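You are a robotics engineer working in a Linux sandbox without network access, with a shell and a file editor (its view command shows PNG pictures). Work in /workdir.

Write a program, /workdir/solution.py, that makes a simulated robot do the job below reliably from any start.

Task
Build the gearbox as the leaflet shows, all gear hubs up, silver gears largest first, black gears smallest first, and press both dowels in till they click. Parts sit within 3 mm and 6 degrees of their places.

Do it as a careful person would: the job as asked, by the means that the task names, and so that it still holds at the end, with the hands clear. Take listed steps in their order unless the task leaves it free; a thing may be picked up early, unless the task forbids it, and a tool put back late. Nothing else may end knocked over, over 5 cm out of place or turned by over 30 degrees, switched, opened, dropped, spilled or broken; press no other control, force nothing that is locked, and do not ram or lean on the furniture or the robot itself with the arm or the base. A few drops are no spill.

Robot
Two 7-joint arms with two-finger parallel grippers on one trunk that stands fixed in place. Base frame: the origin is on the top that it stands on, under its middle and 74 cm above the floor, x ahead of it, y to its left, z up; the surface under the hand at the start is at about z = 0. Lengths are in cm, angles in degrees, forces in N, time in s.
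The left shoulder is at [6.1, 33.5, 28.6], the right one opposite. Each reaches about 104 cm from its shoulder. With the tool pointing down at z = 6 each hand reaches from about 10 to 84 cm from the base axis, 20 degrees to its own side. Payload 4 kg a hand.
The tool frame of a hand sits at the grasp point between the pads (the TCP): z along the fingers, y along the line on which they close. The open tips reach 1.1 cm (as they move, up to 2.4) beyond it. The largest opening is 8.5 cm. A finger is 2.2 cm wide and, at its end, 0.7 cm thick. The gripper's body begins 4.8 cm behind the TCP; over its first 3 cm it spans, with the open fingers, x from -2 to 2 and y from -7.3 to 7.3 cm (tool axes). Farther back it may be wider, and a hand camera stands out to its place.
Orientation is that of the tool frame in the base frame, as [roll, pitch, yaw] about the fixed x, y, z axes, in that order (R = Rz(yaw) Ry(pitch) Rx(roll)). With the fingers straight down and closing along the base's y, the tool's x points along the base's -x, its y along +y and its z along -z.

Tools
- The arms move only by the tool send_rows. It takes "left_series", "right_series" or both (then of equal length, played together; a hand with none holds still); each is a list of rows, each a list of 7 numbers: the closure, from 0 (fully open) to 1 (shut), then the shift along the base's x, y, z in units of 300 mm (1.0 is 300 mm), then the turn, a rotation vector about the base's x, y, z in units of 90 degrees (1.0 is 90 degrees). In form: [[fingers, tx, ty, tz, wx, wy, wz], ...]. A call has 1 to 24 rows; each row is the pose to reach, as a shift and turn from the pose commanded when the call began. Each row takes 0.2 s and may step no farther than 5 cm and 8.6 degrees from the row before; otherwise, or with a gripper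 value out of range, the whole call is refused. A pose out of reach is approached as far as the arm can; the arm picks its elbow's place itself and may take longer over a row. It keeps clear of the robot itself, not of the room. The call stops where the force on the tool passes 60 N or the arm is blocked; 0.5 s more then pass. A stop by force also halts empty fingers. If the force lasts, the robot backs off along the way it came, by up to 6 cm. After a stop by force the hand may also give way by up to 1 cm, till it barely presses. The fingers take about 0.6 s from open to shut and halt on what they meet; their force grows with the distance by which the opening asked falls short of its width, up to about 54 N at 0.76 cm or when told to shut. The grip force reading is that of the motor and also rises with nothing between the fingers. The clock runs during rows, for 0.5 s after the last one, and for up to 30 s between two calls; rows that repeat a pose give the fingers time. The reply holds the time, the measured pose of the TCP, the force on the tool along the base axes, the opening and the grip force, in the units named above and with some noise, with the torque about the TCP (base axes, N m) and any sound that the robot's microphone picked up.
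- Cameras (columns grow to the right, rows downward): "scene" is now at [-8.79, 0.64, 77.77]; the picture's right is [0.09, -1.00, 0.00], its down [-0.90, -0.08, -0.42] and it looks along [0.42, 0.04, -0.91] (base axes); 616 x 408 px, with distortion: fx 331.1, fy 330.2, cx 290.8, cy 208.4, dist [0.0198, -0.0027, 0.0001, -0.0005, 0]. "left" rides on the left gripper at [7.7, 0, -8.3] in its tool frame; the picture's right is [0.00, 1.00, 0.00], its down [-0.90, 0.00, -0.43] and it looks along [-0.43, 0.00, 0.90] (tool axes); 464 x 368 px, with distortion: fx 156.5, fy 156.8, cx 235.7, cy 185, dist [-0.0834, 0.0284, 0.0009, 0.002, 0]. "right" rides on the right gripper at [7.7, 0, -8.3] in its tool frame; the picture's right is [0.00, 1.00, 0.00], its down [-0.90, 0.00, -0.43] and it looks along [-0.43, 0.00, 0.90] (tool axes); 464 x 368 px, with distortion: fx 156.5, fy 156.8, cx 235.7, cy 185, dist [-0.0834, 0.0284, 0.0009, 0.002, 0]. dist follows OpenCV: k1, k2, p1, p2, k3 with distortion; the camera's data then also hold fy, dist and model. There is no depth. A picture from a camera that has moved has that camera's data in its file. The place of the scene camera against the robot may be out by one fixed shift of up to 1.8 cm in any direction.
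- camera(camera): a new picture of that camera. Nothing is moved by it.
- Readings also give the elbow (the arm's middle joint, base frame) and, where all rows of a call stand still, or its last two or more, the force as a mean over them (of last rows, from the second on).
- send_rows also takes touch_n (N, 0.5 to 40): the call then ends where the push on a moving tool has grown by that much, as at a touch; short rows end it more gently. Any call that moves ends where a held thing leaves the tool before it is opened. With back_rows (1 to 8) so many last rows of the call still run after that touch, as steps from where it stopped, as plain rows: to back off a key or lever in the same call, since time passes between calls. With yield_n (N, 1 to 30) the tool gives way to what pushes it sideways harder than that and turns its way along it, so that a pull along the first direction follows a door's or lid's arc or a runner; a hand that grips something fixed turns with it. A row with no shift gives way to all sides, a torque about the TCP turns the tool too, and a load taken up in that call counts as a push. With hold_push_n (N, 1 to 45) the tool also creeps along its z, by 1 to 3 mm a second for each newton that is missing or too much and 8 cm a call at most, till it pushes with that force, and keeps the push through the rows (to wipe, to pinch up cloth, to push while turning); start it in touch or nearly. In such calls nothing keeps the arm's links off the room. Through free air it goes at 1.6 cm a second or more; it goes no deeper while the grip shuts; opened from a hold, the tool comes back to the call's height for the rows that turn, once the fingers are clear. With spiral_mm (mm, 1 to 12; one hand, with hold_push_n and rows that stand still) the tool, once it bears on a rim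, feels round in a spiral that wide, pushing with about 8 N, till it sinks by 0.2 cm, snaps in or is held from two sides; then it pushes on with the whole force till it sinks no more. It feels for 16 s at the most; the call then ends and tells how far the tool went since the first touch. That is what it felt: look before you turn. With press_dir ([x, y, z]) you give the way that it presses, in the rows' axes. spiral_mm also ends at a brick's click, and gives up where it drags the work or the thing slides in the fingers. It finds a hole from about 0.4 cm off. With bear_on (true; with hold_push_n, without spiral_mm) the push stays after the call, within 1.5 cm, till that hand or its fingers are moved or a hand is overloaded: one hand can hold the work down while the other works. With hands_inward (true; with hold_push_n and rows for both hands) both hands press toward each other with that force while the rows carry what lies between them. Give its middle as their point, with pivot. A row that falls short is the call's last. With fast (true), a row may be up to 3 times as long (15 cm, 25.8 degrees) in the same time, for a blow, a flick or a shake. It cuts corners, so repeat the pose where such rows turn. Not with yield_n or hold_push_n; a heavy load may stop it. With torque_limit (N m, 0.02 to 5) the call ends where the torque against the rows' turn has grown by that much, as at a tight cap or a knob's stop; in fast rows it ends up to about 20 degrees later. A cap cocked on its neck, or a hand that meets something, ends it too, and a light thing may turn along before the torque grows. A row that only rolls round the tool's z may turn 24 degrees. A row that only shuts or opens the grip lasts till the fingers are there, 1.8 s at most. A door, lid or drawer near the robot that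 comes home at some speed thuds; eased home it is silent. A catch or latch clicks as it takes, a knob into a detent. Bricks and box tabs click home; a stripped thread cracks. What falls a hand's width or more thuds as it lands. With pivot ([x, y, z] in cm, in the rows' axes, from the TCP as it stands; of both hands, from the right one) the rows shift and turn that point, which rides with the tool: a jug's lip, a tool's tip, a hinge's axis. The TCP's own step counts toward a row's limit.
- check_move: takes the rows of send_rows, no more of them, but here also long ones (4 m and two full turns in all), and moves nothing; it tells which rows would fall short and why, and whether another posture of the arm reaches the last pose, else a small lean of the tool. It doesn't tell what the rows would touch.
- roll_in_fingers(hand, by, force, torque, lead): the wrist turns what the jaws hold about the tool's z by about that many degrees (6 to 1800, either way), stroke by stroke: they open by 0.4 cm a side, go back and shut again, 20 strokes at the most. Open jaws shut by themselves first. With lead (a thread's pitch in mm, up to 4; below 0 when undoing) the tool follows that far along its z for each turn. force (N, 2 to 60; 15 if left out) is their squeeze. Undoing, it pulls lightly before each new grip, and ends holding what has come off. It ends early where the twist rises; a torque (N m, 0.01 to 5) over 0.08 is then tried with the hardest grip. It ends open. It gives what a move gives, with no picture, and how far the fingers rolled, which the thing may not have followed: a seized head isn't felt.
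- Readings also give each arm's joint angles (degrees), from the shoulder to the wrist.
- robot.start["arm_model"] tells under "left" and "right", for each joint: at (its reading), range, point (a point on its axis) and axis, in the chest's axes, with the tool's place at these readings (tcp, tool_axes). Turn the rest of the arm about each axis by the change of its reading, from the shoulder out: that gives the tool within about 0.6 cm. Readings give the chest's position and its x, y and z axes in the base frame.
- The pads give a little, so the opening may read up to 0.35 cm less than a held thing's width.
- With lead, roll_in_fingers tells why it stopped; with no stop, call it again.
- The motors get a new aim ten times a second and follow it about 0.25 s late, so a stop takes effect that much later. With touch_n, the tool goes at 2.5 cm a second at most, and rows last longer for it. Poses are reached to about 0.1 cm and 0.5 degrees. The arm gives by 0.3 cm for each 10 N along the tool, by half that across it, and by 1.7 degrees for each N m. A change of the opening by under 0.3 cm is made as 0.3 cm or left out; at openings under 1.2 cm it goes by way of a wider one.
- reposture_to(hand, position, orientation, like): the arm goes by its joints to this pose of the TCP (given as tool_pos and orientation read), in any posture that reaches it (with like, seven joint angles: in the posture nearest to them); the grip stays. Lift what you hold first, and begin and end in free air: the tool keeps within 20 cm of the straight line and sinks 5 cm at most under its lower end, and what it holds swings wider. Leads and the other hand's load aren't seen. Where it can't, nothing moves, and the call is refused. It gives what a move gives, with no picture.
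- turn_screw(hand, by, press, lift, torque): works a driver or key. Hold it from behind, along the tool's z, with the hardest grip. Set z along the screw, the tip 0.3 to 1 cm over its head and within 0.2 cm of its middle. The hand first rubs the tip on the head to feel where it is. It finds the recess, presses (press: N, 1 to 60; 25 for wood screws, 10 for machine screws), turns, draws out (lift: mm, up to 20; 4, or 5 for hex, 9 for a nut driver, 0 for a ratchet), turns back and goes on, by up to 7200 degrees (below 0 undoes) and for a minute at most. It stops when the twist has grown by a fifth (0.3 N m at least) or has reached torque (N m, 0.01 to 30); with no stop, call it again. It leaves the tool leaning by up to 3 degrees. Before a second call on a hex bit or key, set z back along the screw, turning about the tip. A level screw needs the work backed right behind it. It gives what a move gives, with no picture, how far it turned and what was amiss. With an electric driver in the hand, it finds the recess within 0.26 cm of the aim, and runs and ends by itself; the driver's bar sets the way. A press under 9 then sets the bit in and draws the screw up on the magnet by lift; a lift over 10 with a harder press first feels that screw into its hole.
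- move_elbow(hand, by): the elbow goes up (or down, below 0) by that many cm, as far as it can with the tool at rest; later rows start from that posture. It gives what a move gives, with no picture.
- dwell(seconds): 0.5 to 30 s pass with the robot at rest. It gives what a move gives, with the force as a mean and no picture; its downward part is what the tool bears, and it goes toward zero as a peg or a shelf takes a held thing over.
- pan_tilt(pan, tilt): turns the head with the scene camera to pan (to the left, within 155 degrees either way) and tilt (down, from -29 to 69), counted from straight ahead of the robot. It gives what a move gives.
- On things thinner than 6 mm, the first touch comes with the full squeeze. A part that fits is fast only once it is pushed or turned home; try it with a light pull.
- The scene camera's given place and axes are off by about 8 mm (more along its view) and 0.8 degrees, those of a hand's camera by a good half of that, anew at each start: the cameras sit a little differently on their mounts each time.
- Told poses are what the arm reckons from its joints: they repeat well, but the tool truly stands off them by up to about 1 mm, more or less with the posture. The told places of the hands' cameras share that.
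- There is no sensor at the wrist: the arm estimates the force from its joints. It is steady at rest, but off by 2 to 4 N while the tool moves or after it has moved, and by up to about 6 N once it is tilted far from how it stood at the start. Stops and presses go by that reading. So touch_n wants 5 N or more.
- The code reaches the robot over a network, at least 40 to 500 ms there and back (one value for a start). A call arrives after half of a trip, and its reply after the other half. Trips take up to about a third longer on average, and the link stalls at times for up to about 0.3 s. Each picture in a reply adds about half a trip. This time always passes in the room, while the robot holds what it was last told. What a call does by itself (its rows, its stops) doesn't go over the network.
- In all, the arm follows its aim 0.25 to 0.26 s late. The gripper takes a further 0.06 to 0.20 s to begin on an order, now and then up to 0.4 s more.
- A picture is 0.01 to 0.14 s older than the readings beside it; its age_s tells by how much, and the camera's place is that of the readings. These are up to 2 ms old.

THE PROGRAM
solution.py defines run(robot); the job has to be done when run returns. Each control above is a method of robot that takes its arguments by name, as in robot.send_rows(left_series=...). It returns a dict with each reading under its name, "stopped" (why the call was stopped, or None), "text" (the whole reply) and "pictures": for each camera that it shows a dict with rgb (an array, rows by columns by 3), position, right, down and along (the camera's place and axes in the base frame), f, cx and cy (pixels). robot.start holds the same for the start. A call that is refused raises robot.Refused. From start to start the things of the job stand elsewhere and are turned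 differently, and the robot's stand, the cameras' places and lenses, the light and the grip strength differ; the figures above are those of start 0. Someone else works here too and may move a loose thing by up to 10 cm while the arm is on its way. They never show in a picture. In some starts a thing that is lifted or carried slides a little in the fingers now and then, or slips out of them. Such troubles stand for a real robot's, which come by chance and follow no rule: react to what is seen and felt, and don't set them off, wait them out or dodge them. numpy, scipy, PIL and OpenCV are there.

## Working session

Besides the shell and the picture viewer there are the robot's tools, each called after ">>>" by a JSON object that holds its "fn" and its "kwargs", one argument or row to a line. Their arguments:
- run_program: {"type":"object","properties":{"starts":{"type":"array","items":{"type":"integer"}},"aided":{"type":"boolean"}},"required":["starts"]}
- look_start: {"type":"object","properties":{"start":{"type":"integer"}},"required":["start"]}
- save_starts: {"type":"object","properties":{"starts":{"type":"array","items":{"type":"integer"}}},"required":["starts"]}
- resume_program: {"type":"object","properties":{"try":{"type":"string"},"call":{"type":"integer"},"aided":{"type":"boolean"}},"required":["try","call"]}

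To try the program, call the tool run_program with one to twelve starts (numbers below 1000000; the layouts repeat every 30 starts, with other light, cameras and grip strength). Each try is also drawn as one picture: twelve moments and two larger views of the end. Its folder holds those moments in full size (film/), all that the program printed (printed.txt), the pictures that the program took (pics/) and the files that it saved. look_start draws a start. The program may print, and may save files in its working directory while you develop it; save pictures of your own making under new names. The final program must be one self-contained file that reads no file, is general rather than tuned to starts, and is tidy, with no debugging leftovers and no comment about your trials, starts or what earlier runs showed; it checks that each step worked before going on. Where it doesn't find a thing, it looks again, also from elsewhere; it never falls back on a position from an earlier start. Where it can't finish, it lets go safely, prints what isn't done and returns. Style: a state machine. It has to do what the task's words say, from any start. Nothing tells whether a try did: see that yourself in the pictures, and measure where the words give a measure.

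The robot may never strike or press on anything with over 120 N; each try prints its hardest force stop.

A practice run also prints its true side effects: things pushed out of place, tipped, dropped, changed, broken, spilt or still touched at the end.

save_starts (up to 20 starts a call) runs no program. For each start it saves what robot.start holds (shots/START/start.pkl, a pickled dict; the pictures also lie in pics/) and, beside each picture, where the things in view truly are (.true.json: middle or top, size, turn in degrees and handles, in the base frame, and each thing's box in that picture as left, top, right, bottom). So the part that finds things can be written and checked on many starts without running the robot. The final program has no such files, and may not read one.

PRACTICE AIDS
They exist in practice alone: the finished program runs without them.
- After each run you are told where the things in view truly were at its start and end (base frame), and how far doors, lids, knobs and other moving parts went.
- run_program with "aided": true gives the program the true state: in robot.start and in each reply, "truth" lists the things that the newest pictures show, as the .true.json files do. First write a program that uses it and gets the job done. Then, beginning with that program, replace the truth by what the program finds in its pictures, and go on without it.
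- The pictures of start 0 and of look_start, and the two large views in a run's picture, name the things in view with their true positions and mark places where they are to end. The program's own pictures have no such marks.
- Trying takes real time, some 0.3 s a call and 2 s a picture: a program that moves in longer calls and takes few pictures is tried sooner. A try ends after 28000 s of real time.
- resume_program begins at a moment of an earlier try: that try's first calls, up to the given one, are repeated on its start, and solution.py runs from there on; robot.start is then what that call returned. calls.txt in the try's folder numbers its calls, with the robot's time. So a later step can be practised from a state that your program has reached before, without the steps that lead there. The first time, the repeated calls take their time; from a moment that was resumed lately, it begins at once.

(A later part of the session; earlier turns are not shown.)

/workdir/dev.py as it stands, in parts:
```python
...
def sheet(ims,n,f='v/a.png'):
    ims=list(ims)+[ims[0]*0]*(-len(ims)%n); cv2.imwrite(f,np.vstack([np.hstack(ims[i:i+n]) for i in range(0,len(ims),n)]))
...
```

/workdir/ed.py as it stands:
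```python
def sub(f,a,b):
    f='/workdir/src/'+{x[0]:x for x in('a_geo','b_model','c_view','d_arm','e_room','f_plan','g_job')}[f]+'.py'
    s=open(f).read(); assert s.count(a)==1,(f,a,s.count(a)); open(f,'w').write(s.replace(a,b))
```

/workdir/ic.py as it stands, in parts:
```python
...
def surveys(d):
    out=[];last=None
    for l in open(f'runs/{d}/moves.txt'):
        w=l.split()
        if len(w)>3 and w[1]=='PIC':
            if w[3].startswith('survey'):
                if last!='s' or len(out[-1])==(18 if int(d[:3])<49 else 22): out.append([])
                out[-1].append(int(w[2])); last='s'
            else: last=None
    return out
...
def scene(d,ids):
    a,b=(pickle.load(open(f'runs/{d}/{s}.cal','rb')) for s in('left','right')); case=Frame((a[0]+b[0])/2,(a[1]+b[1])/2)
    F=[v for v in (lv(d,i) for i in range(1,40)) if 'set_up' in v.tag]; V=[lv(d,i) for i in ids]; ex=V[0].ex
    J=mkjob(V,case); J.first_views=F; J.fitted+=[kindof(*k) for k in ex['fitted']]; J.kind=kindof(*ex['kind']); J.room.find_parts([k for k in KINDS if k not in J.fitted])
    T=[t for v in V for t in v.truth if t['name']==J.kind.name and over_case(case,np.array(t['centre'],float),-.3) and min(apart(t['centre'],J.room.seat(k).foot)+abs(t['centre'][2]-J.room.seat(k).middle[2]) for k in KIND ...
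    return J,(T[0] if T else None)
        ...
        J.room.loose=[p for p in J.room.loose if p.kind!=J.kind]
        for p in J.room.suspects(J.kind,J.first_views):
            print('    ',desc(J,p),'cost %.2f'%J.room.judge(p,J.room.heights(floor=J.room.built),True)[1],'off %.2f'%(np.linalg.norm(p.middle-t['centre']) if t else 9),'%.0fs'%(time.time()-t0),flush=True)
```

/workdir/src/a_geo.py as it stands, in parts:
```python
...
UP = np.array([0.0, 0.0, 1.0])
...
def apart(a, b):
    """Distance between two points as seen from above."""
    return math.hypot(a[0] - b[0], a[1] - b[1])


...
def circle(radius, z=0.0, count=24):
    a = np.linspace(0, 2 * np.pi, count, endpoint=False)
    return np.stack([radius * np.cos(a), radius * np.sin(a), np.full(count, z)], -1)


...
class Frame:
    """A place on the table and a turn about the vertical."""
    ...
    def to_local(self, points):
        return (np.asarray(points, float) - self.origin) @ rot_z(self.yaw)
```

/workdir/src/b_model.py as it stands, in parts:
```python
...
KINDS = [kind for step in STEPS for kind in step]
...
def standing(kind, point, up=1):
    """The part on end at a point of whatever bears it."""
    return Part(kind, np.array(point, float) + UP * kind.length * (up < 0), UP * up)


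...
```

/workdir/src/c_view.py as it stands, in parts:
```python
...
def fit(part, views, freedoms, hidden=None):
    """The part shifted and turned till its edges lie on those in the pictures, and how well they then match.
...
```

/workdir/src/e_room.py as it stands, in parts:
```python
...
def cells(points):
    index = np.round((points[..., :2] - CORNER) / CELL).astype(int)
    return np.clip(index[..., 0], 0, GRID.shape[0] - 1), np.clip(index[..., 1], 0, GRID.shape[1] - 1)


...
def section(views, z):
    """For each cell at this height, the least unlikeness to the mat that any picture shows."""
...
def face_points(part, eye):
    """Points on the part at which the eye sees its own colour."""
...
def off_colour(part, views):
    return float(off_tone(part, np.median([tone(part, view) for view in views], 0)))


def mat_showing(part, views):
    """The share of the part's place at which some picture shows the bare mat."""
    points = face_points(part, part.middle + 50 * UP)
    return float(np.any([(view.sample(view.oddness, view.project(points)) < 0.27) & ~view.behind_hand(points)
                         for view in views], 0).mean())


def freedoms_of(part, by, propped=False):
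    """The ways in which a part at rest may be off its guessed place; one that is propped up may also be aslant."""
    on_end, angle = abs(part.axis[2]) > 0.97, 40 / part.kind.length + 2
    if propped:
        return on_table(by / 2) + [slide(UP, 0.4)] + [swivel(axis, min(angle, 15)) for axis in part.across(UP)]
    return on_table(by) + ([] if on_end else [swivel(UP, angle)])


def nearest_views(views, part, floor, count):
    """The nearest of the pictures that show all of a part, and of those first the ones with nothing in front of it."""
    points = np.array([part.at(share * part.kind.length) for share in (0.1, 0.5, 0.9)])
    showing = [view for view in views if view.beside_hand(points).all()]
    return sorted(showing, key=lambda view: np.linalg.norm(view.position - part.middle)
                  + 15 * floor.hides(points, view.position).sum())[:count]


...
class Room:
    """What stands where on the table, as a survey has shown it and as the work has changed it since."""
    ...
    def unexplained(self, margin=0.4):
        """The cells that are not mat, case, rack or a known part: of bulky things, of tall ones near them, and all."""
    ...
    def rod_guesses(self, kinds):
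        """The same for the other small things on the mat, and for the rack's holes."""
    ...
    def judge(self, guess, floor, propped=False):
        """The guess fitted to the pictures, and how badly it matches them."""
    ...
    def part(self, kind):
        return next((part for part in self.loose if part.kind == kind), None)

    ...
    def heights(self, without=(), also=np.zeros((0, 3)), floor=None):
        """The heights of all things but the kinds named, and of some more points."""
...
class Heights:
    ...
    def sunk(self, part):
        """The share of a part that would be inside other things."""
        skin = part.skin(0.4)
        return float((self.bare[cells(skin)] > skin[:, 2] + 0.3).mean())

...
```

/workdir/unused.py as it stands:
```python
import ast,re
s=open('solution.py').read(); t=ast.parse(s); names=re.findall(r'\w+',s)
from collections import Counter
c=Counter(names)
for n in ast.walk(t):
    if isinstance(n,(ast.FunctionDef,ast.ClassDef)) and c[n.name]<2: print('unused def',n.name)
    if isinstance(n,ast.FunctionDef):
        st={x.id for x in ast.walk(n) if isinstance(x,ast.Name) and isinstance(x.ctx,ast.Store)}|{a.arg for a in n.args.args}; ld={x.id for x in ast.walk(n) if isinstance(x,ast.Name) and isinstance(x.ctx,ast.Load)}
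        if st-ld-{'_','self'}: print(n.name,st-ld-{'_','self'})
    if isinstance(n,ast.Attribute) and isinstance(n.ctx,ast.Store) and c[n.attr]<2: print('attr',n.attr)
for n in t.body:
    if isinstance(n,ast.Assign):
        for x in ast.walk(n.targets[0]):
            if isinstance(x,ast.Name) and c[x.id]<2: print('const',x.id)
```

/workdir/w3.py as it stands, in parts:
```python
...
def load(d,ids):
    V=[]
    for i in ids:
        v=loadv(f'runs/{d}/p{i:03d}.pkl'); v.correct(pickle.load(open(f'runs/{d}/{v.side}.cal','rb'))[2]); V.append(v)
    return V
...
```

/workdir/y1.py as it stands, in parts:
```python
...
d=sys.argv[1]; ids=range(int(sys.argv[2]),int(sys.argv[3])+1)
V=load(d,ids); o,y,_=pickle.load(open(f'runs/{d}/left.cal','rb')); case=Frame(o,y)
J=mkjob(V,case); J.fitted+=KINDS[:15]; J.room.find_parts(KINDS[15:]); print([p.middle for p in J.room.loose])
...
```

View /workdir/v/a.png

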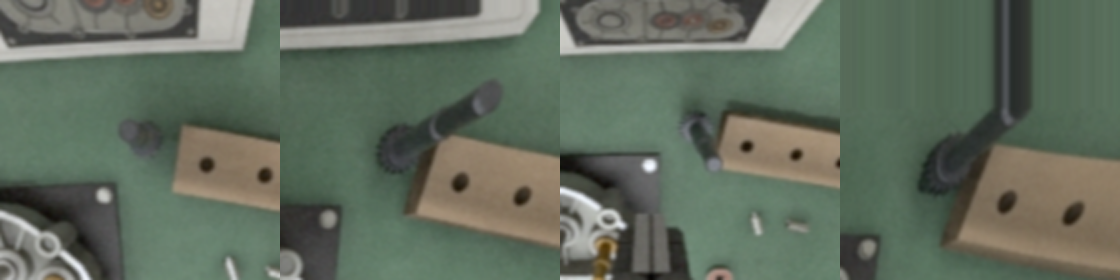

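```bash
cd /workdir && cat > z3.py <<'E'
from ic import *
d='049_start229'; S=surveys(d); ims=[]
for ids in S:
    o=Room.find_parts; Room.find_parts=lambda *a:None; J,t=scene(d,ids); Room.find_parts=o; r=J.room; k=KINDS[2]; T=standing(k,(43.85,-16.1,0)); floor=r.heights(floor=r.built)
    i,j=cells(T.foot); cut=lambda m:cv2.resize(cv2.cvtColor((np.clip(m[i-25:i+25,j-25:j+25].astype(float),0,1)*255).astype(np.uint8),cv2.COLOR_GRAY2BGR),None,fx=3,fy=3,interpolation=0)
    b,tl,rest=r.unexplained(); ims+=[cut(x) for x in [section(r.views,z) for z in (1,3,6,8,11)]+[rest,tl,r.built/3]]
    V=nearest_views(r.views,T,floor,5); p,s=fit(T,V[:3],freedoms_of(T,.8),floor.hides)
    print(r.judge(T,floor)[1],p.middle,'score',s,'col',off_colour(p,V[:3]),'mat',mat_showing(p,V),floor.sunk(p),[ (v.file[-7:-4],round(float(np.linalg.norm(v.position-T.middle)))) for v in V])
    for g in r.rod_guesses({k}):
        for p,m in g:
            if apart(p.middle,T.middle)<5: print('   ',p.middle,p.axis,m,r.judge(p,floor)[1])
sheet(ims,8)
E
python z3.py
```

```text
-0.18966433811026653 [ 43.91 -16.14   5.95] score 0.26087622928458293 col 0.3236904144287109 mat 0.0 0.0 [('051', 25), ('047', 26), ('049', 26), ('058', 31), ('060', 38)]
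    [ 44.28 -16.21   5.95] [0. 0. 1.] 0.06 -0.1978605141551108
-0.24792370238148415 [ 43.94 -16.12   5.95] score 0.25807856637481097 col 0.04615847269694005 mat 0.0 0.0 [('091', 25), ('087', 25), ('089', 27), ('098', 31), ('088', 33)]
    [ 44.39 -16.23   5.95] [0. 0. 1.] 0.06 -0.2526274308401185
-0.2015963895941103 [ 43.94 -16.14   5.95] score 0.25437556821349505 col 0.2399053573608398 mat 0.0 0.0 [('131', 25), ('127', 26), ('129', 27), ('138', 31), ('128', 33)]
    [ 44.35 -16.16   5.95] [0. 0. 1.] 0.06 -0.19617500280072026
```

View /workdir/v/a.png

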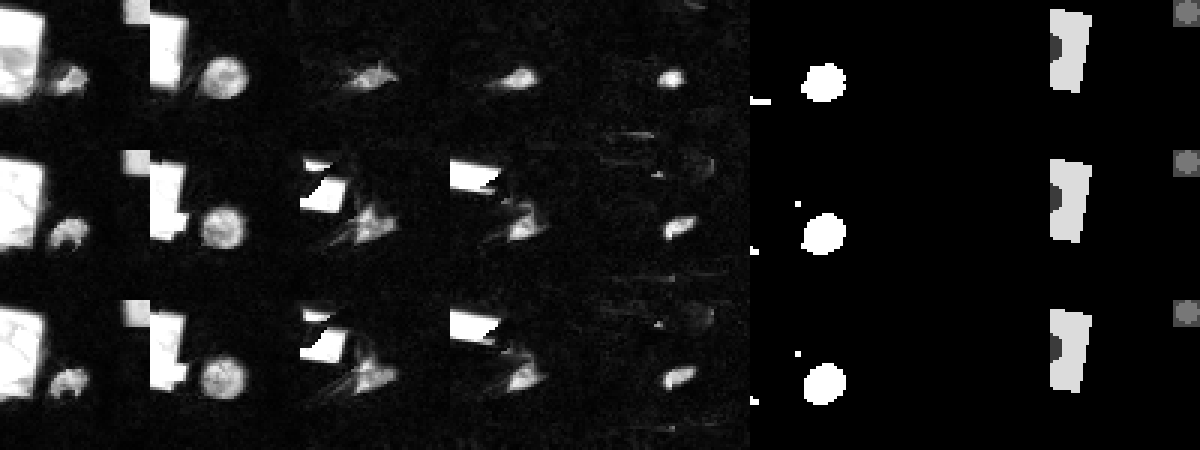

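```bash
cd /workdir && python - <<'E'
from ed import sub
sub('e','''def mat_showing(part, views):
    """The share of the part's place at which some picture shows the bare mat."""
    points = face_points(part, part.middle + 50 * UP)
''','''def mat_showing(part, views, around=np.zeros((1, 3))):
    """The share of the part's place, or of the places around it, at which some picture shows the bare mat."""
    points = face_points(part, part.middle + 50 * UP)[:, None] + around
''')
sub('e','''        flaws = 0.22 * off_colour(part, views[:3]) + 0.4 * mat_showing(part, views) + 0.6 * floor.sunk(part)
        return part, flaws - score
''','''        bare = mat_showing(part, views)
        if part.kind.form == "shaft" and part.is_flat and bare < 0.1:
            score += 0.2 * mat_showing(part, views, around=circle(1.7, 0, 8)) ** 2
        return part, 0.22 * off_colour(part, views[:3]) + 0.4 * bare + 0.6 * floor.sunk(part) - score
''')
E
python z3.py | cut -c1-100; python - <<'E'
from ic import *
for d in ('049_start226','049_start227','049_start228'):
    case=Frame(*pickle.load(open(f'runs/{d}/left.cal','rb'))[:2]); print(d); last=0
    for l in open(f'runs/{d}/moves.txt'):
        w=l.split()
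        if w[1]=='PIC': last=int(w[2])
        if w[1]=='NOTE' and w[2] in('salvage','suspects') and 'ratchet' not in l:
            T=pickle.load(open(f'runs/{d}/p{last:03d}.pkl','rb'))['truth']; t=[t for t in T if t['name'] in l]
            print(' ',last,' '.join(w[2:]).replace('array','')[:120],'| T',t and (case.to_local(t[0]['centre']).round(1).tolist(),t[0].get('tilt')))
E
```

```text
-0.3464568728324887 [ 43.91 -16.14   5.95] score 0.26087622928458293 col 0.3236904144287109 mat 0.0 
    [ 44.28 -16.21   5.95] [0. 0. 1.] 0.06 -0.354653048877333
-0.4121815148814842 [ 43.94 -16.12   5.95] score 0.25807856637481097 col 0.04615847269694005 mat 0.0
    [ 44.39 -16.23   5.95] [0. 0. 1.] 0.06 -0.41313090306234074
-0.36585420209411035 [ 43.94 -16.14   5.95] score 0.25437556821349505 col 0.2399053573608398 mat 0.0
    [ 44.35 -16.16   5.95] [0. 0. 1.] 0.06 -0.36423055835627577
049_start226
  127 suspects small black gear 3 [(([3.41, 2.8 , 5.21]), -0.42)] | T ([3.1, 3.0, 3.6], 132)
  130 salvage small black gear [3.41 2.8 5.21] -> [4.93 2.9 6.32] [ 1. -0.04 0.07] -0.32 | T ([3.1, 3.0, 3.6], 132)
  136 salvage small black gear [-5.92 -2.32 4.02] -> [-5.6 -2.64 3.4 ] [-0.98 -0.08 0.16] 0.03 | T ([3.1, 3.0, 3.6], 132)
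  139 salvage small black gear [-5.81 1.79 3.87] -> [-5.15 2.58 6.18] [-0.99 0.05 0.12] -0.06 | T ([3.1, 3.0, 3.6], 132)
  171 salvage small black gear [4.93 2.9 6.32] -> [3.41 2.68 4.95] [-0.97 0.18 -0.18] -0.40 | T ([3.1, 3.0, 3.6], 132)
  200 salvage small black gear [3.41 2.68 4.95] -> [4.25 2.78 5.69] [ 0.91 -0.22 0.35] -0.27 | T ([3.1, 3.0, 3.6], 132)
  200 suspects small black gear 3 [(([3.47, 2.83, 4.95]), -0.41)] | T ([3.1, 3.0, 3.6], 132)
  203 salvage small black gear [3.47 2.83 4.95] -> [3.62 3.05 4.83] [-0.95 0.25 -0.2 ] -0.35 | T ([3.1, 3.0, 3.6], 132)
  209 salvage small black gear [-5.8 1.73 3.84] -> [-4.99 2.53 6.04] [-0.99 -0.06 -0.09] -0.01 | T ([3.1, 3.0, 3.6], 132)
  244 salvage small black gear [3.62 3.05 4.83] -> [4.96 2.9 6.22] [1. 0.04 0.07] -0.32 | T ([3.1, 3.0, 3.6], 132)
  244 suspects small black gear 3 [(([3.4 , 2.87, 5.42]), -0.41)] | T ([3.1, 3.0, 3.6], 132)
  247 salvage small black gear [3.4 2.87 5.42] -> [3.3 2.89 6.02] [-0.97 0.13 -0.18] -0.42 | T ([3.1, 3.0, 3.6], 132)
  256 salvage small black gear [-5.87 -2.44 4.11] -> [-5.43 -0.6 5.59] [-0.97 -0.18 0.15] -0.09 | T ([3.1, 3.0, 3.6], 132)
  288 salvage small black gear [3.3 2.89 6.02] -> [4.14 2.67 5.53] [0.97 0.09 0.21] -0.28 | T ([3.1, 3.0, 3.6], 132)
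  288 suspects small black gear 3 [(([3.48, 2.78, 4.71]), -0.4)] | T ([3.1, 3.0, 3.6], 132)
  291 salvage small black gear [3.48 2.78 4.71] -> [3.14 2.37 5.94] [-0.94 0.3 -0.18] -0.38 | T ([3.1, 3.0, 3.6], 132)
  300 salvage small black gear [-5.8 1.77 3.89] -> [-4.1 0.86 5.91] [-0.97 -0.03 0.22] -0.00 | T ([3.1, 3.0, 3.6], 132)
049_start227
  70 suspects small black gear 3 [(([-2.72, 2.14, 5.4 ]), -0.41)] | T ([-3.7, 2.2, 3.8], 115)
  73 salvage small black gear [-2.72 2.14 5.4 ] -> [-4.18 2.44 6.25] [-0.99 0.11 -0.01] -0.37 | T ([-3.7, 2.2, 3.8], 115)
  99 salvage small black gear [-4.18 2.44 6.25] -> [-3.67 2.36 3.66] [-0.61 0.16 -0.77] -0.36 | T ([-3.4, 2.2, 3.4], 150)
  99 suspects small black gear 3 [(([-2.69, 2.08, 5.48]), -0.37)] | T ([-3.4, 2.2, 3.4], 150)
  102 salvage small black gear [-2.69 2.08 5.48] -> [-3.79 2.37 3.92] [ 0.69 -0.12 0.71] -0.35 | T ([-3.4, 2.2, 3.4], 150)
  144 salvage small black gear [-3.67 2.36 3.66] -> [-3.69 2.31 5.21] [ 0.77 -0.03 0.64] -0.38 | T ([-3.4, 2.2, 3.4], 150)
  144 suspects small black gear 3 [(([ 5.91, -1.68, 5.96]), -0.42), (([-3.74, 2.29, 2.98]), -0.39)] | T ([-3.4, 2.2, 3.4], 150)
  147 salvage small black gear [ 5.91 -1.68 5.96] -> [ 4.36 -1.44 5.99] [0.39 0.73 0.56] -0.30 | T ([-3.4, 2.2, 3.4], 150)
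  150 salvage small black gear [-3.74 2.29 2.98] -> [-3.59 2.43 3.55] [-0.48 0.22 -0.85] -0.38 | T ([-3.4, 2.2, 3.4], 150)
  162 suspects large silver gear 3 [(([ 4.64, -0.89, 5.31]), -0.44)] | T ([4.6, -0.6, 6.1], 6)
  165 salvage large silver gear [ 4.64 -0.89 5.31] -> [ 4.66 -0.68 6.12] [0.07 0.03 1. ] -0.38 | T ([4.6, -0.6, 6.1], 6)
  195 salvage small black gear [-3.69 2.31 5.21] -> [-3.66 2.21 3.58] [ 0.53 -0.03 0.85] -0.34 | T ([-3.4, 2.2, 3.4], 150)
  195 suspects small black gear 3 [(([-3.69, 2.21, 2.91]), -0.37)] | T ([-3.4, 2.2, 3.4], 150)
  198 salvage small black gear [-3.69 2.21 2.91] -> [-4.47 2.51 3.91] [-0.97 0.26 0.03] -0.39 | T ([-3.4, 2.2, 3.4], 150)
  213 salvage small black gear [ 4.68 15.63 3.58] -> [ 5.07 16.74 1.95] [-0.96 -0.21 0.18] 0.05 | T ([-3.4, 2.2, 3.4], 150)
  241 salvage small black gear [-4.47 2.51 3.91] -> [-3.64 2.28 3.64] [ 0.58 -0.06 0.81] -0.36 | T ([-3.4, 2.2, 3.4], 150)
  241 suspects small black gear 3 [(([-3.78, 2.33, 2.96]), -0.37)] | T ([-3.4, 2.2, 3.4], 150)
  244 salvage small black gear [-3.78 2.33 2.96] -> [-3.61 2.35 3.51] [-0.51 0.12 -0.85] -0.36 | T ([-3.4, 2.2, 3.4], 150)
  259 salvage small black gear [-3.3 16.41 4.91] -> [-3.26 17.64 4.06] [0.23 0.93 0.27] 0.28 | T ([-3.4, 2.2, 3.4], 150)
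049_start228
  79 suspects medium black gear 4 [(([4.22, 2.72, 3.01]), -0.46)] | T ([3.3, 2.8, 3.9], 127)
  82 salvage medium black gear [4.22 2.72 3.01] -> [3.17 2.71 4.03] [-0.77 -0.31 -0.56] -0.41 | T ([3.3, 2.8, 3.9], 127)
  109 salvage medium black gear [3.17 2.71 4.03] -> [3.56 2.75 3.53] [-0.88 -0.27 -0.39] -0.33 | T ([3.3, 2.8, 3.9], 127)
  109 suspects medium black gear 4 [(([4.13, 3.01, 4.01]), -0.39)] | T ([3.3, 2.8, 3.9], 127)
  112 salvage medium black gear [4.13 3.01 4.01] -> [4.25 3.09 3.99] [ 0.69 0.31 -0.65] -0.34 | T ([3.3, 2.8, 3.9], 127)
  124 salvage medium black gear [-5.6 2.38 3.56] -> [-3.95 1.26 4.76] [ 0.83 0.34 -0.44] -0.09 | T ([3.3, 2.8, 3.9], 127)
  124 suspects medium silver gear 4 [(([ 4.03, -0.88, 5.64]), -0.34)] | T ([3.7, -0.9, 5.2], 86)
  127 salvage medium silver gear [ 4.03 -0.88 5.64] -> [ 4.03 -0.85 5.32] [-0.99 0.11 0.08] -0.32 | T ([3.7, -0.9, 5.2], 86)
  153 salvage medium black gear [4.25 3.09 3.99] -> [4.22 1.94 4.61] [-1. -0. 0.04] -0.31 | T ([3.3, 2.8, 3.9], 127)
  153 suspects medium black gear 4 [(([4.24, 2.79, 3. ]), -0.43), (([ 3.93, -0.94, 5.14]), -0.42)] | T ([3.3, 2.8, 3.9], 127)
  156 salvage medium black gear [4.24 2.79 3. ] -> [3.18 2.77 4.07] [-0.77 -0.23 -0.59] -0.39 | T ([3.3, 2.8, 3.9], 127)
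  159 salvage medium silver gear [ 4.03 -0.85 5.32] -> [ 4.2 -0.75 6.03] [-0.92 0.38 0.03] -0.36 | T ([2.9, -2.1, 5.4], 98)
  159 suspects medium silver gear 4 [(([ 4.33, -0.91, 6.31]), -0.39)] | T ([2.9, -2.1, 5.4], 98)
  162 salvage medium silver gear [ 4.33 -0.91 6.31] -> [ 4.01 -1. 5.66] [-0.96 0.26 -0.03] -0.36 | T ([2.9, -2.1, 5.4], 98)
  191 salvage medium black gear [3.18 2.77 4.07] -> [3.16 2.72 3.97] [-0.78 -0.23 -0.59] -0.40 | T ([3.3, 2.8, 3.9], 127)
  194 salvage medium silver gear [ 4.2 -0.75 6.03] -> [ 3.15 -2.55 4.95] [-0.81 0.58 -0.06] -0.28 | T ([1.8, -3.5, 4.3], 90)
  194 suspects medium silver gear 4 [(([ 4.27, -1.07, 4.61]), -0.33)] | T ([1.8, -3.5, 4.3], 90)
  197 salvage medium silver gear [ 4.27 -1.07 4.61] -> [ 3.79 -1.29 4.65] [-0.97 0.11 0.23] -0.28 | T ([1.8, -3.5, 4.3], 90)
  203 salvage medium silver gear [ 4.81 15.62 5.25] -> [ 4.25 13.7 4.11] [ 0.92 0.06 -0.39] 0.27 | T ([1.8, -3.5, 4.3], 90)
  231 salvage medium black gear [3.16 2.72 3.97] -> [3.18 2.67 4.03] [-0.76 -0.29 -0.57] -0.39 | T ([3.3, 2.8, 3.9], 127)
  234 salvage medium silver gear [ 3.15 -2.55 4.95] -> [ 2.99 -3.1 6.06] [ 0.72 -0.69 0.05] -0.25 | T ([1.8, -3.5, 4.3], 90)
  234 suspects medium silver gear 4 [(([4.24, 2.95, 5.19]), -0.33), (([ 4.12, -1.12, 5.7 ]), -0.32)] | T ([1.8, -3.5, 4.3], 90)
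  237 salvage medium silver gear [4.24 2.95 5.19] -> [5.74 2.29 6.56] [ 0.99 0.1 -0.01] -0.06 | T ([1.8, -3.5, 4.3], 90)
  240 salvage medium silver gear [ 4.12 -1.12 5.7 ] -> [ 4.41 -0.55 6.13] [-0.91 0.3 0.28] -0.28 | T ([1.8, -3.5, 4.3], 90)
  249 salvage medium silver gear [-5.86 -3.46 3.54] -> [-4.2 -1.96 3.23] [ 0.99 0.1 -0.01] -0.12 | T ([1.8, -3.5, 4.3], 90)
```

```bash
cd /workdir && ls && wc -l src/*.py && awk 'length>120 {print FILENAME": "FNR}' src/*.py; python unused.py; cat build.sh; cat t5.py; ls runs | tail -30
```

```text
__pycache__
a.out
a.txt
b.out
b.txt
build.sh
cache
cam0.py
cases.pk
chaos.py
chaos2.py
dev.py
dow.pk
e1.py
e2.py
e3.py
e4.py
e5.py
e6.py
e7.py
ed.py
ex.py
fin.py
fk.py
fk2.py
fk3.py
fk4.py
fk5.py
fk6.py
fk7.py
h.py
h2.py
h3.py
h4.py
h5.py
h6.py
h7.py
ic.py
ic2.py
ic3.py
ic4.py
ic5.py
ic6.py
ic7.py
ic8.py
lib0.py
lib1.py
log.sh
m1.py
m10.py
m11.py
m12.py
m13.py
m14.py
m15.py
m2.py
m2a.txt
m2b.txt
m3.py
m4.py
m5.py
m6.py
m7.py
m8.py
m9.py
mv.sh
only_survey.py
pics
pp.py
rec.py
runs
s1.py
setA
setB
shots
solution.py
src
src_ctx3
src_ctx4
src_ctx6a
src_ctx7
src_ctx8
src_ctx9
start0
survey_t.py
t.py
t1.py
t2.py
t3.py
t4.py
t5.out
t5.py
tab.py
tp.py
tp2.py
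tp3.py
u1.py
u10.py
u11.py
u2.py
u3.py
u4.py
u5.py
u6.py
u7.py
u8.py
u9.py
unused.py
v
w1.py
w2.py
w3.py
w4.py
w5.py
w6.py
w7.py
w8.py
x1.py
x2.py
x3.py
x4.py
y1.py
y2.py
y3.py
y4.py
y5.py
y6.py
z1.py
z2.py
z3.py
   109 src/a_geo.py
   259 src/b_model.py
   237 src/c_view.py
   193 src/d_arm.py
   517 src/e_room.py
   250 src/f_plan.py
   526 src/g_job.py
  2091 total
src/f_plan.py: 40
unused def set_up
unused def choose
unused def pick
unused def hand_over
unused def set_aside
unused def press
unused def recover
unused def finish
tag {'s'}
#!/bin/bash
cd /workdir; cat_src(){ for f in src/[a-g]_*.py; do python - "$f" <<'P'
import sys; print(open(sys.argv[1]).read().rstrip('\n')+'\n\n')
P
done; }
cat_src | python -c "import sys; print(sys.stdin.read().rstrip('\n'))" > solution.py
if [ "$1" != final ]; then cat "$@" rec.py >> solution.py; fi
python -m py_compile solution.py && wc -l solution.py
from dev import *
def setup(d):
    V,case=loadrun(d); V=[v for v in V if 'set_up' in v.tag]
    a,b=(pickle.load(open(f'{d}/{s}.cal','rb')) for s in('left','right'))
    return V,Frame((a[0]+b[0])/2,(a[1]+b[1])/2),things(int(d.split('start')[1])%30)
def report(room,T):
    out=[]; left=list(room.loose)
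    for t in T:
        if not any(k.name==t['name'] for k in KINDS): continue
        p=min((p for p in left if p.kind.name==t['name']),key=lambda p:np.linalg.norm(p.middle-t['centre']),default=None)
        if p and np.linalg.norm(p.middle-t['centre'])<.6:
            left.remove(p)
            if p.kind.form=='gear' and p.axis[2]<0: out.append('FLIPPED '+t['name'])
        else: out.append('MISS %s %s'%(t['name'],t['centre']))
    return out+['FALSE %s %s'%(p.kind.name,p.middle) for p in left]
if __name__=='__main__':
  for d in sys.argv[1:]:
    V,case,T=setup(d); t0=time.time(); room=Room(V,case,[]); room.find_parts(KINDS); t1=time.time()
    print(d[-7:],'%.0fs'%(t1-t0),report(room,T),flush=True)
038_start164
038_start165
038_start170
039_start170
039_start187
039_start192
040_start187
041_start187
042_start187
043_start187
044_start217
044_start218
045_start192
046_start192
047_start198
047_start205
047_start206
047_start208
047_start209
047_start214
048_start220
048_start221
048_start222
048_start223
048_start224
048_start225
049_start226
049_start227
049_start228
049_start229
```

```bash
cd /workdir && cat src/a_geo.py src/b_model.py
```

```text
"""Builds the gearbox: shafts, gears, ratchet and bearings in the leaflet's order, then the two dowels.

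Lengths are in cm, angles in degrees and forces in N; places are in the robot's base frame.
"""
import math
from collections import Counter
from contextlib import suppress
from copy import copy
from dataclasses import dataclass, replace
from enum import Enum
from functools import lru_cache

import cv2
import numpy as np
from scipy.optimize import least_squares, linear_sum_assignment
from scipy.spatial.transform import Rotation

UP = np.array([0.0, 0.0, 1.0])


# ---------------------------------------------------------------- geometry

def rot_z(angle):
    c, s = math.cos(math.radians(angle)), math.sin(math.radians(angle))
    return np.array([[c, -s, 0], [s, c, 0], [0, 0, 1.0]])


def rot_y(angle):
    c, s = math.cos(math.radians(angle)), math.sin(math.radians(angle))
    return np.array([[c, 0, s], [0, 1.0, 0], [-s, 0, c]])


def rot_x(angle):
    c, s = math.cos(math.radians(angle)), math.sin(math.radians(angle))
    return np.array([[1.0, 0, 0], [0, c, -s], [0, s, c]])


def turn(vector):
    return Rotation.from_rotvec(vector, degrees=True).as_matrix()


def wrap(angle):
    return (angle + 180) % 360 - 180


def unit(vector):
    return vector / np.maximum(np.linalg.norm(vector, axis=-1, keepdims=True), 1e-9)


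def heading(vector):
    return math.degrees(math.atan2(vector[1], vector[0]))


def at_height(point, z):
    return np.array([point[0], point[1], z], float)


def apart(a, b):
    """Distance between two points as seen from above."""
    return math.hypot(a[0] - b[0], a[1] - b[1])


def facing(yaw, lean=0.0, roll=0.0):
    """Tool axes with the fingers down; a positive lean lowers the camera's side, and a roll raises one finger."""
    return rot_z(yaw) @ rot_x(roll) @ rot_y(180 - lean)


def raised(pose, by):
    return pose[0] + UP * by, pose[1]


def backed(pose, by):
    """The pose drawn back along its fingers."""
    return pose[0] - pose[1][:, 2] * by, pose[1]


def placed(points, pose):
    """Points given in the tool's axes, in the base frame."""
    return pose[0] + points @ pose[1].T


def circle(radius, z=0.0, count=24):
    a = np.linspace(0, 2 * np.pi, count, endpoint=False)
    return np.stack([radius * np.cos(a), radius * np.sin(a), np.full(count, z)], -1)


def lattice(*axes):
    """All combinations of the values on the axes, one to a row."""
    return np.stack(np.meshgrid(*axes, indexing="ij"), -1).reshape(-1, len(axes)).astype(float)


def cost_of(option):
    """Options are tuples that begin with their cost."""
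    return option[0]


@dataclass
class Frame:
    """A place on the table and a turn about the vertical."""
    origin: np.ndarray
    yaw: float

    def to_base(self, points):
        return self.origin + np.asarray(points, float) @ rot_z(self.yaw).T

    def to_local(self, points):
        return (np.asarray(points, float) - self.origin) @ rot_z(self.yaw)


# ---------------------------------------------------------------- the gearbox

# The case's frame has its origin under the layshaft's seat and its y toward the crank.
PLATE_Z, FLOOR_Z, CRANK_Z, SEAT_Z, RIM_Z, BOSS_Z = 0.85, 2.2, 3.8, 4.2, 5.2, 6.2
PLACES = {"kick": (-1.632, -4.46), "lay": (0.0, 0.0), "main": (0.0, 4.2),
          "near boss": (-5.083, 7.943), "far boss": (2.751, -5.288)}
CRANK = (0.402, 12.591)
LUGS = [(-5.931, 0.006), (-2.581, -8.491), (5.956, 1.769), (5.953, 8.123), (3.484, 17.16), (-4.046, 15.849)]
RIM = [(-5.3, 0), (-5.2, -4.5), (-4.7, -6.1), (-3.5, -7.4), (-1.1, -7.95), (0.5, -7.2), (4.7, -2.8), (5.3, -1.3),
       (5.35, 13), (4.9, 14.8), (3.4, 16.6), (0.3, 17.5), (-2.6, 16.4), (-4.1, 14.3), (-4.55, 12.5)]
PLATE = [(-6.95, -10.05), (6.85, -10.05), (6.85, 19.7), (-6.95, 19.7)]
BOLTS = [(x, y) for x in (-5.95, 5.95) for y in (-9.1, 18.8)]
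# Round marks on the case: the middle, a radius where it gets darker outward and one where it gets brighter.
MARKS = ([((*PLACES[name], SEAT_Z), 0.877, 1.244) for name in ("kick", "lay", "main")]
         + [((*CRANK, CRANK_Z), 1.64, 2.224)]
         + [((*PLACES[name], BOSS_Z), 1.04, 0.668) for name in ("near boss", "far boss")]
         + [((*lug, RIM_Z), 0.683, 0.301) for lug in LUGS])
RACK_SIZE = (21.0, 5.2, 2.6)


@dataclass(frozen=True)
class Kind:
    """A part as a stack of discs, each a radius and the height of its top, and where it belongs."""
    name: str
    form: str
    colour: str
    discs: tuple
    bore: float
    place: str
    seated: float

    @property
    def length(self):
        return self.discs[-1][1]

    @property
    def radius(self):
        return max(radius for radius, _ in self.discs)

    @property
    def is_rod(self):
        return self.form in ("shaft", "dowel")

    @property
    def is_even(self):
        """Whether its two ends are alike."""
        return len(self.discs) == 1

    @property
    def lying_slope(self):
        """The rise of its axis when it lies on its side; a shaft rests on its collar and its upper end."""
        radius, top = max(self.discs)
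        return math.degrees(math.atan2(self.discs[-1][0] - radius, self.length - top))

    @property
    def entry(self):
        """The height at which its lower end meets what takes it."""
        if self.is_rod:
            return SEAT_Z if self.form == "shaft" else BOSS_Z
        return next(shaft.seated + shaft.length for shaft in STEPS[0] if shaft.place == self.place)

    def radius_at(self, heights):
        radii, tops = zip(*self.discs)
        return np.append(radii, 0)[np.searchsorted(tops, heights)] * (np.asarray(heights) >= 0)


def shaft(name, colour, collar, shoulder, length, place):
    return Kind(name, "shaft", colour, ((0.58, 1.9), collar, (0.7, shoulder), (0.58, length)), 0, place, 2.33)


def gear(name, colour, diameter, place, seated):
    return Kind(name, "gear", colour, ((diameter / 2, 1.0), (1.125, 1.6)), 0.73, place, seated)


def bearing(place):
    return Kind("sealed bearing", "bearing", "orange", ((1.6, 1.0),), 0.62, place, 10.9)


def dowel(place):
    return Kind("hollow dowel", "dowel", "silver", ((0.6, 2.4),), 0.38, place, 5.2)


# The leaflet's steps 2 to 8; within a step the order is free.
STEPS = [
    [shaft("short kick spindle", "brass", (1.05, 2.15), 5.1, 7.5, "kick"),
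     shaft("silver layshaft", "silver", (1.05, 2.15), 8.57, 10.5, "lay"),
     shaft("black mainshaft", "black", (1.3, 3.75), 8.57, 11.9, "main")],
    [gear("kick pinion", "brass", 3.7, "kick", 4.5), gear("largest silver gear", "silver", 5.6, "lay", 4.5)],
    [Kind("kick ratchet", "ring", "black", ((1.4, 1.0),), 0.73, "kick", 6.1),
     gear("small black gear", "black", 3.3, "main", 6.1), gear("large silver gear", "silver", 4.9, "lay", 6.1)],
    [gear("medium black gear", "black", 4.0, "main", 7.7), gear("medium silver gear", "silver", 4.2, "lay", 7.7)],
    [gear("large black gear", "black", 4.7, "main", 9.3), gear("small silver gear", "silver", 3.5, "lay", 9.3)],
    [bearing("main"), bearing("lay")],
    [dowel("near boss"), dowel("far boss")],
]
KINDS = [kind for step in STEPS for kind in step]


@dataclass(eq=False)
class Part:
    """A part somewhere: the middle of its lower end, and its axis from there to the upper end."""
    kind: Kind
    foot: np.ndarray
    axis: np.ndarray

    def at(self, height):
        return self.foot + self.axis * height

    @property
    def middle(self):
        return self.at(self.kind.length / 2)

    @property
    def is_lying_shaft(self):
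        return self.kind.form == "shaft" and bool(abs(self.axis[2]) < 0.7)

    @property
    def is_flat(self):
        """Whether one of its ends rests squarely on the table."""
        return bool(abs(self.axis[2]) > 0.99 and self.middle[2] < self.kind.length / 2 + 0.25)

    @property
    def is_stray(self):
        """Whether it rests on or against something, so that its attitude cannot be told exactly."""
        return bool(0.15 < abs(self.axis[2]) < 0.99) if self.kind.is_rod else not self.is_flat

    def is_like(self, other, within):
        """Whether the other is the same sort of part at about the same place."""
        return self.kind.name == other.kind.name and apart(self.middle, other.middle) < within

    def moved(self, shift, rotation=np.eye(3)):
        """The part shifted, and turned about its middle."""
        axis = rotation @ self.axis
        return Part(self.kind, self.middle + shift - axis * self.kind.length / 2, axis)

    def flipped(self):
        return Part(self.kind, self.at(self.kind.length), -self.axis)

    def in_tool(self, pose):
        return Part(self.kind, (self.foot - pose[0]) @ pose[1], self.axis @ pose[1])

    def in_base(self, pose):
        return Part(self.kind, placed(self.foot, pose), pose[1] @ self.axis)

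    def across(self, toward):
        """Two unit vectors square to the axis, the first as near to the given direction as it can be."""
        toward = toward + np.array([1e-4, 2e-4, 0])
        first = unit(toward - self.axis * (toward @ self.axis))
        return first, np.cross(self.axis, first)

    def skin(self, spacing=0.3):
        """Points all over its outside."""
        frame, bottom, points = np.array([*self.across(UP), self.axis]), 0.0, []
        for radius, top in self.kind.discs:
            count = math.ceil(2 * math.pi * radius / spacing)
            heights = np.linspace(bottom, top, math.ceil((top - bottom) / spacing) + 1)
            points += [circle(radius, z, count) for z in heights]
            points += [circle(r, z, count) for r in np.arange(0, radius, spacing) for z in (bottom, top)]
            bottom = top
        return self.foot + np.concatenate(points) @ frame

    def hides(self, points, eye):
        """Which points it hides from the eye."""
        depths = np.r_[0.12:1:0.12, 1:self.kind.length + 2 * self.kind.radius:0.25]
        ray = points[..., None, :] + unit(eye - points)[..., None, :] * depths[:, None] - self.foot
        height = ray @ self.axis
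        off = np.linalg.norm(ray - height[..., None] * self.axis, axis=-1)
        return ((off < self.kind.radius_at(height) - 0.03) & (off >= self.kind.bore)).any(-1)

    def pattern(self, eye):
        """How the eye sees it, as lines of five points each: its edges, and lines across a lying rod's plain back."""
        near, aside = self.across(eye - self.middle)
        kind, edges, plain, bottom = self.kind, [], [], 0.0
        distance, spread = (eye - self.middle) @ near, np.linspace(-0.4, 0.4, 5)

        def on_skin(radius, angle, height):
            angle, height = (np.broadcast_to(value, 5)[:, None] for value in (angle, height))
            return self.foot + radius * (np.cos(angle) * near + np.sin(angle) * aside) + height * self.axis

        def ring(radius, height):
            count = 12 if radius > 1.2 else 8 if radius > 0.65 else 6
            return [on_skin(radius, (k + spread) * 2 * np.pi / count, height) for k in range(count)]

        for radius, top in kind.discs if kind.is_rod else kind.discs[:1]:
            edges += ring(radius, bottom) + ring(radius, top)
            if distance > 2 * radius and top - bottom > 0.8:
                count, graze = math.ceil((top - bottom) / 1.3), math.acos(radius / distance)
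                edges += [on_skin(radius, side * graze, bottom + (k + 0.5 + spread) * (top - bottom) / count)
                          for k in range(count) for side in (-1, 1)]
            if radius < 1 and abs(self.axis[2]) < 0.7 and distance > 0.7 * np.linalg.norm(eye - self.middle):
                plain += [on_skin(radius, math.atan2(aside[2], near[2]) / 2 + spread, height)
                          for height in np.arange(bottom + 0.5, top - 0.45, 0.35)]
            bottom = top
        upper_end = kind.length * ((eye - self.middle) @ self.axis > 0)
        for radius in (kind.bore,) * (kind.bore > 0) + (0.9, 1.3) * (kind.form == "bearing"):
            edges += ring(radius, upper_end)
        lines, is_edge = np.array(edges + plain), np.arange(len(edges + plain)) < len(edges)
        showing = ~self.hides(lines, eye).any(1)
        return lines[showing], is_edge[showing]


def standing(kind, point, up=1):
    """The part on end at a point of whatever bears it."""
    return Part(kind, np.array(point, float) + UP * kind.length * (up < 0), UP * up)


def lying(kind, middle, direction):
    """The part on its side on the table."""
    radius, top = max(kind.discs)
    axis = (rot_z(direction) @ rot_y(-kind.lying_slope))[:, 0]
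    middle = at_height(middle, radius + axis[2] * (kind.length / 2 - top))
    return Part(kind, middle - axis * kind.length / 2, axis)


def at_rest(part):
    """How a part that is let go so comes to lie on the table."""
    if part.kind.is_rod and abs(part.axis[2]) < 0.7:
        return lying(part.kind, part.middle, heading(part.axis))
    return standing(part.kind, at_height(part.middle, 0), np.sign(part.axis[2]))


# ---------------------------------------------------------------- the gripper's shape

WIDEST = 8.53
PALM = 4.8


def tip_reach(gap):
    """How far the fingertips stand beyond the grasp point."""
    return float(np.interp(gap, [0, 1.25, 2.93, 4.24, 5.52, 6.85, WIDEST], [2.45, 2.47, 2.40, 2.26, 2.03, 1.73, 1.12]))


def hand_prisms(gap):
    """Pads, links and palm in the tool's axes: each an anticlockwise outline in y and z, and its half width in x."""
    inner, tip = gap / 2, tip_reach(gap)
    pad = [(inner, tip), (inner, tip - 3.9), (inner + 1.3, tip - 3.9), (inner + 1.3, tip - 0.7), (inner + 0.7, tip)]
    link = [(inner + 0.1, tip - 3.9), (0.9, -8), (4, -10), (5.8 + gap * 0.18, -7.4), (inner + 2.9, tip - 4.3)]
    palm = [(-2, -PALM), (-4.3, -7), (-4.3, -10), (4.3, -10), (4.3, -7), (2, -PALM)]
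    fingers = [(np.array(pad), 1.1), (np.array(link), 1.9)]
    return fingers + [(outline[::-1] * (-1, 1), width) for outline, width in fingers] + [(np.array(palm), 2.0)]


@lru_cache(None)
def hand_points(gap):
    """Points on the outside of the gripper, its camera and the wrist, in the tool's axes."""
    points = []
    for corners, half_width in hand_prisms(gap):
        for a, b in zip(corners, np.roll(corners, -1, 0)):
            line = np.linspace(a, b, math.ceil(np.linalg.norm(b - a) / 0.7), endpoint=False)
            points += [np.c_[np.full(len(line), x), line] for x in np.linspace(-half_width, half_width, 5)]
    points += [circle(3.8, z, 24) for z in np.arange(-10, -20, -1.5)]
    points += [circle(4.7, z, 16) for z in range(-20, -36, -3)]
    points.append(lattice([6.2, 7, 7.9, 8.8, 9.6], [-1.5, -0.75, 0, 0.75, 1.5], [-8.1, -11.5]))
    points.append(lattice([4.2, 5.2], [-0.5, 0.5], [-10.3]))
    points.append(lattice([4, 6, 8.4], np.linspace(-4.6, 4.6, 9), [-13.2, -17.5]))
    points.append(lattice([-5.2], [-2, 0, 2], [-8.5, -12]))
    return np.concatenate(points)
```

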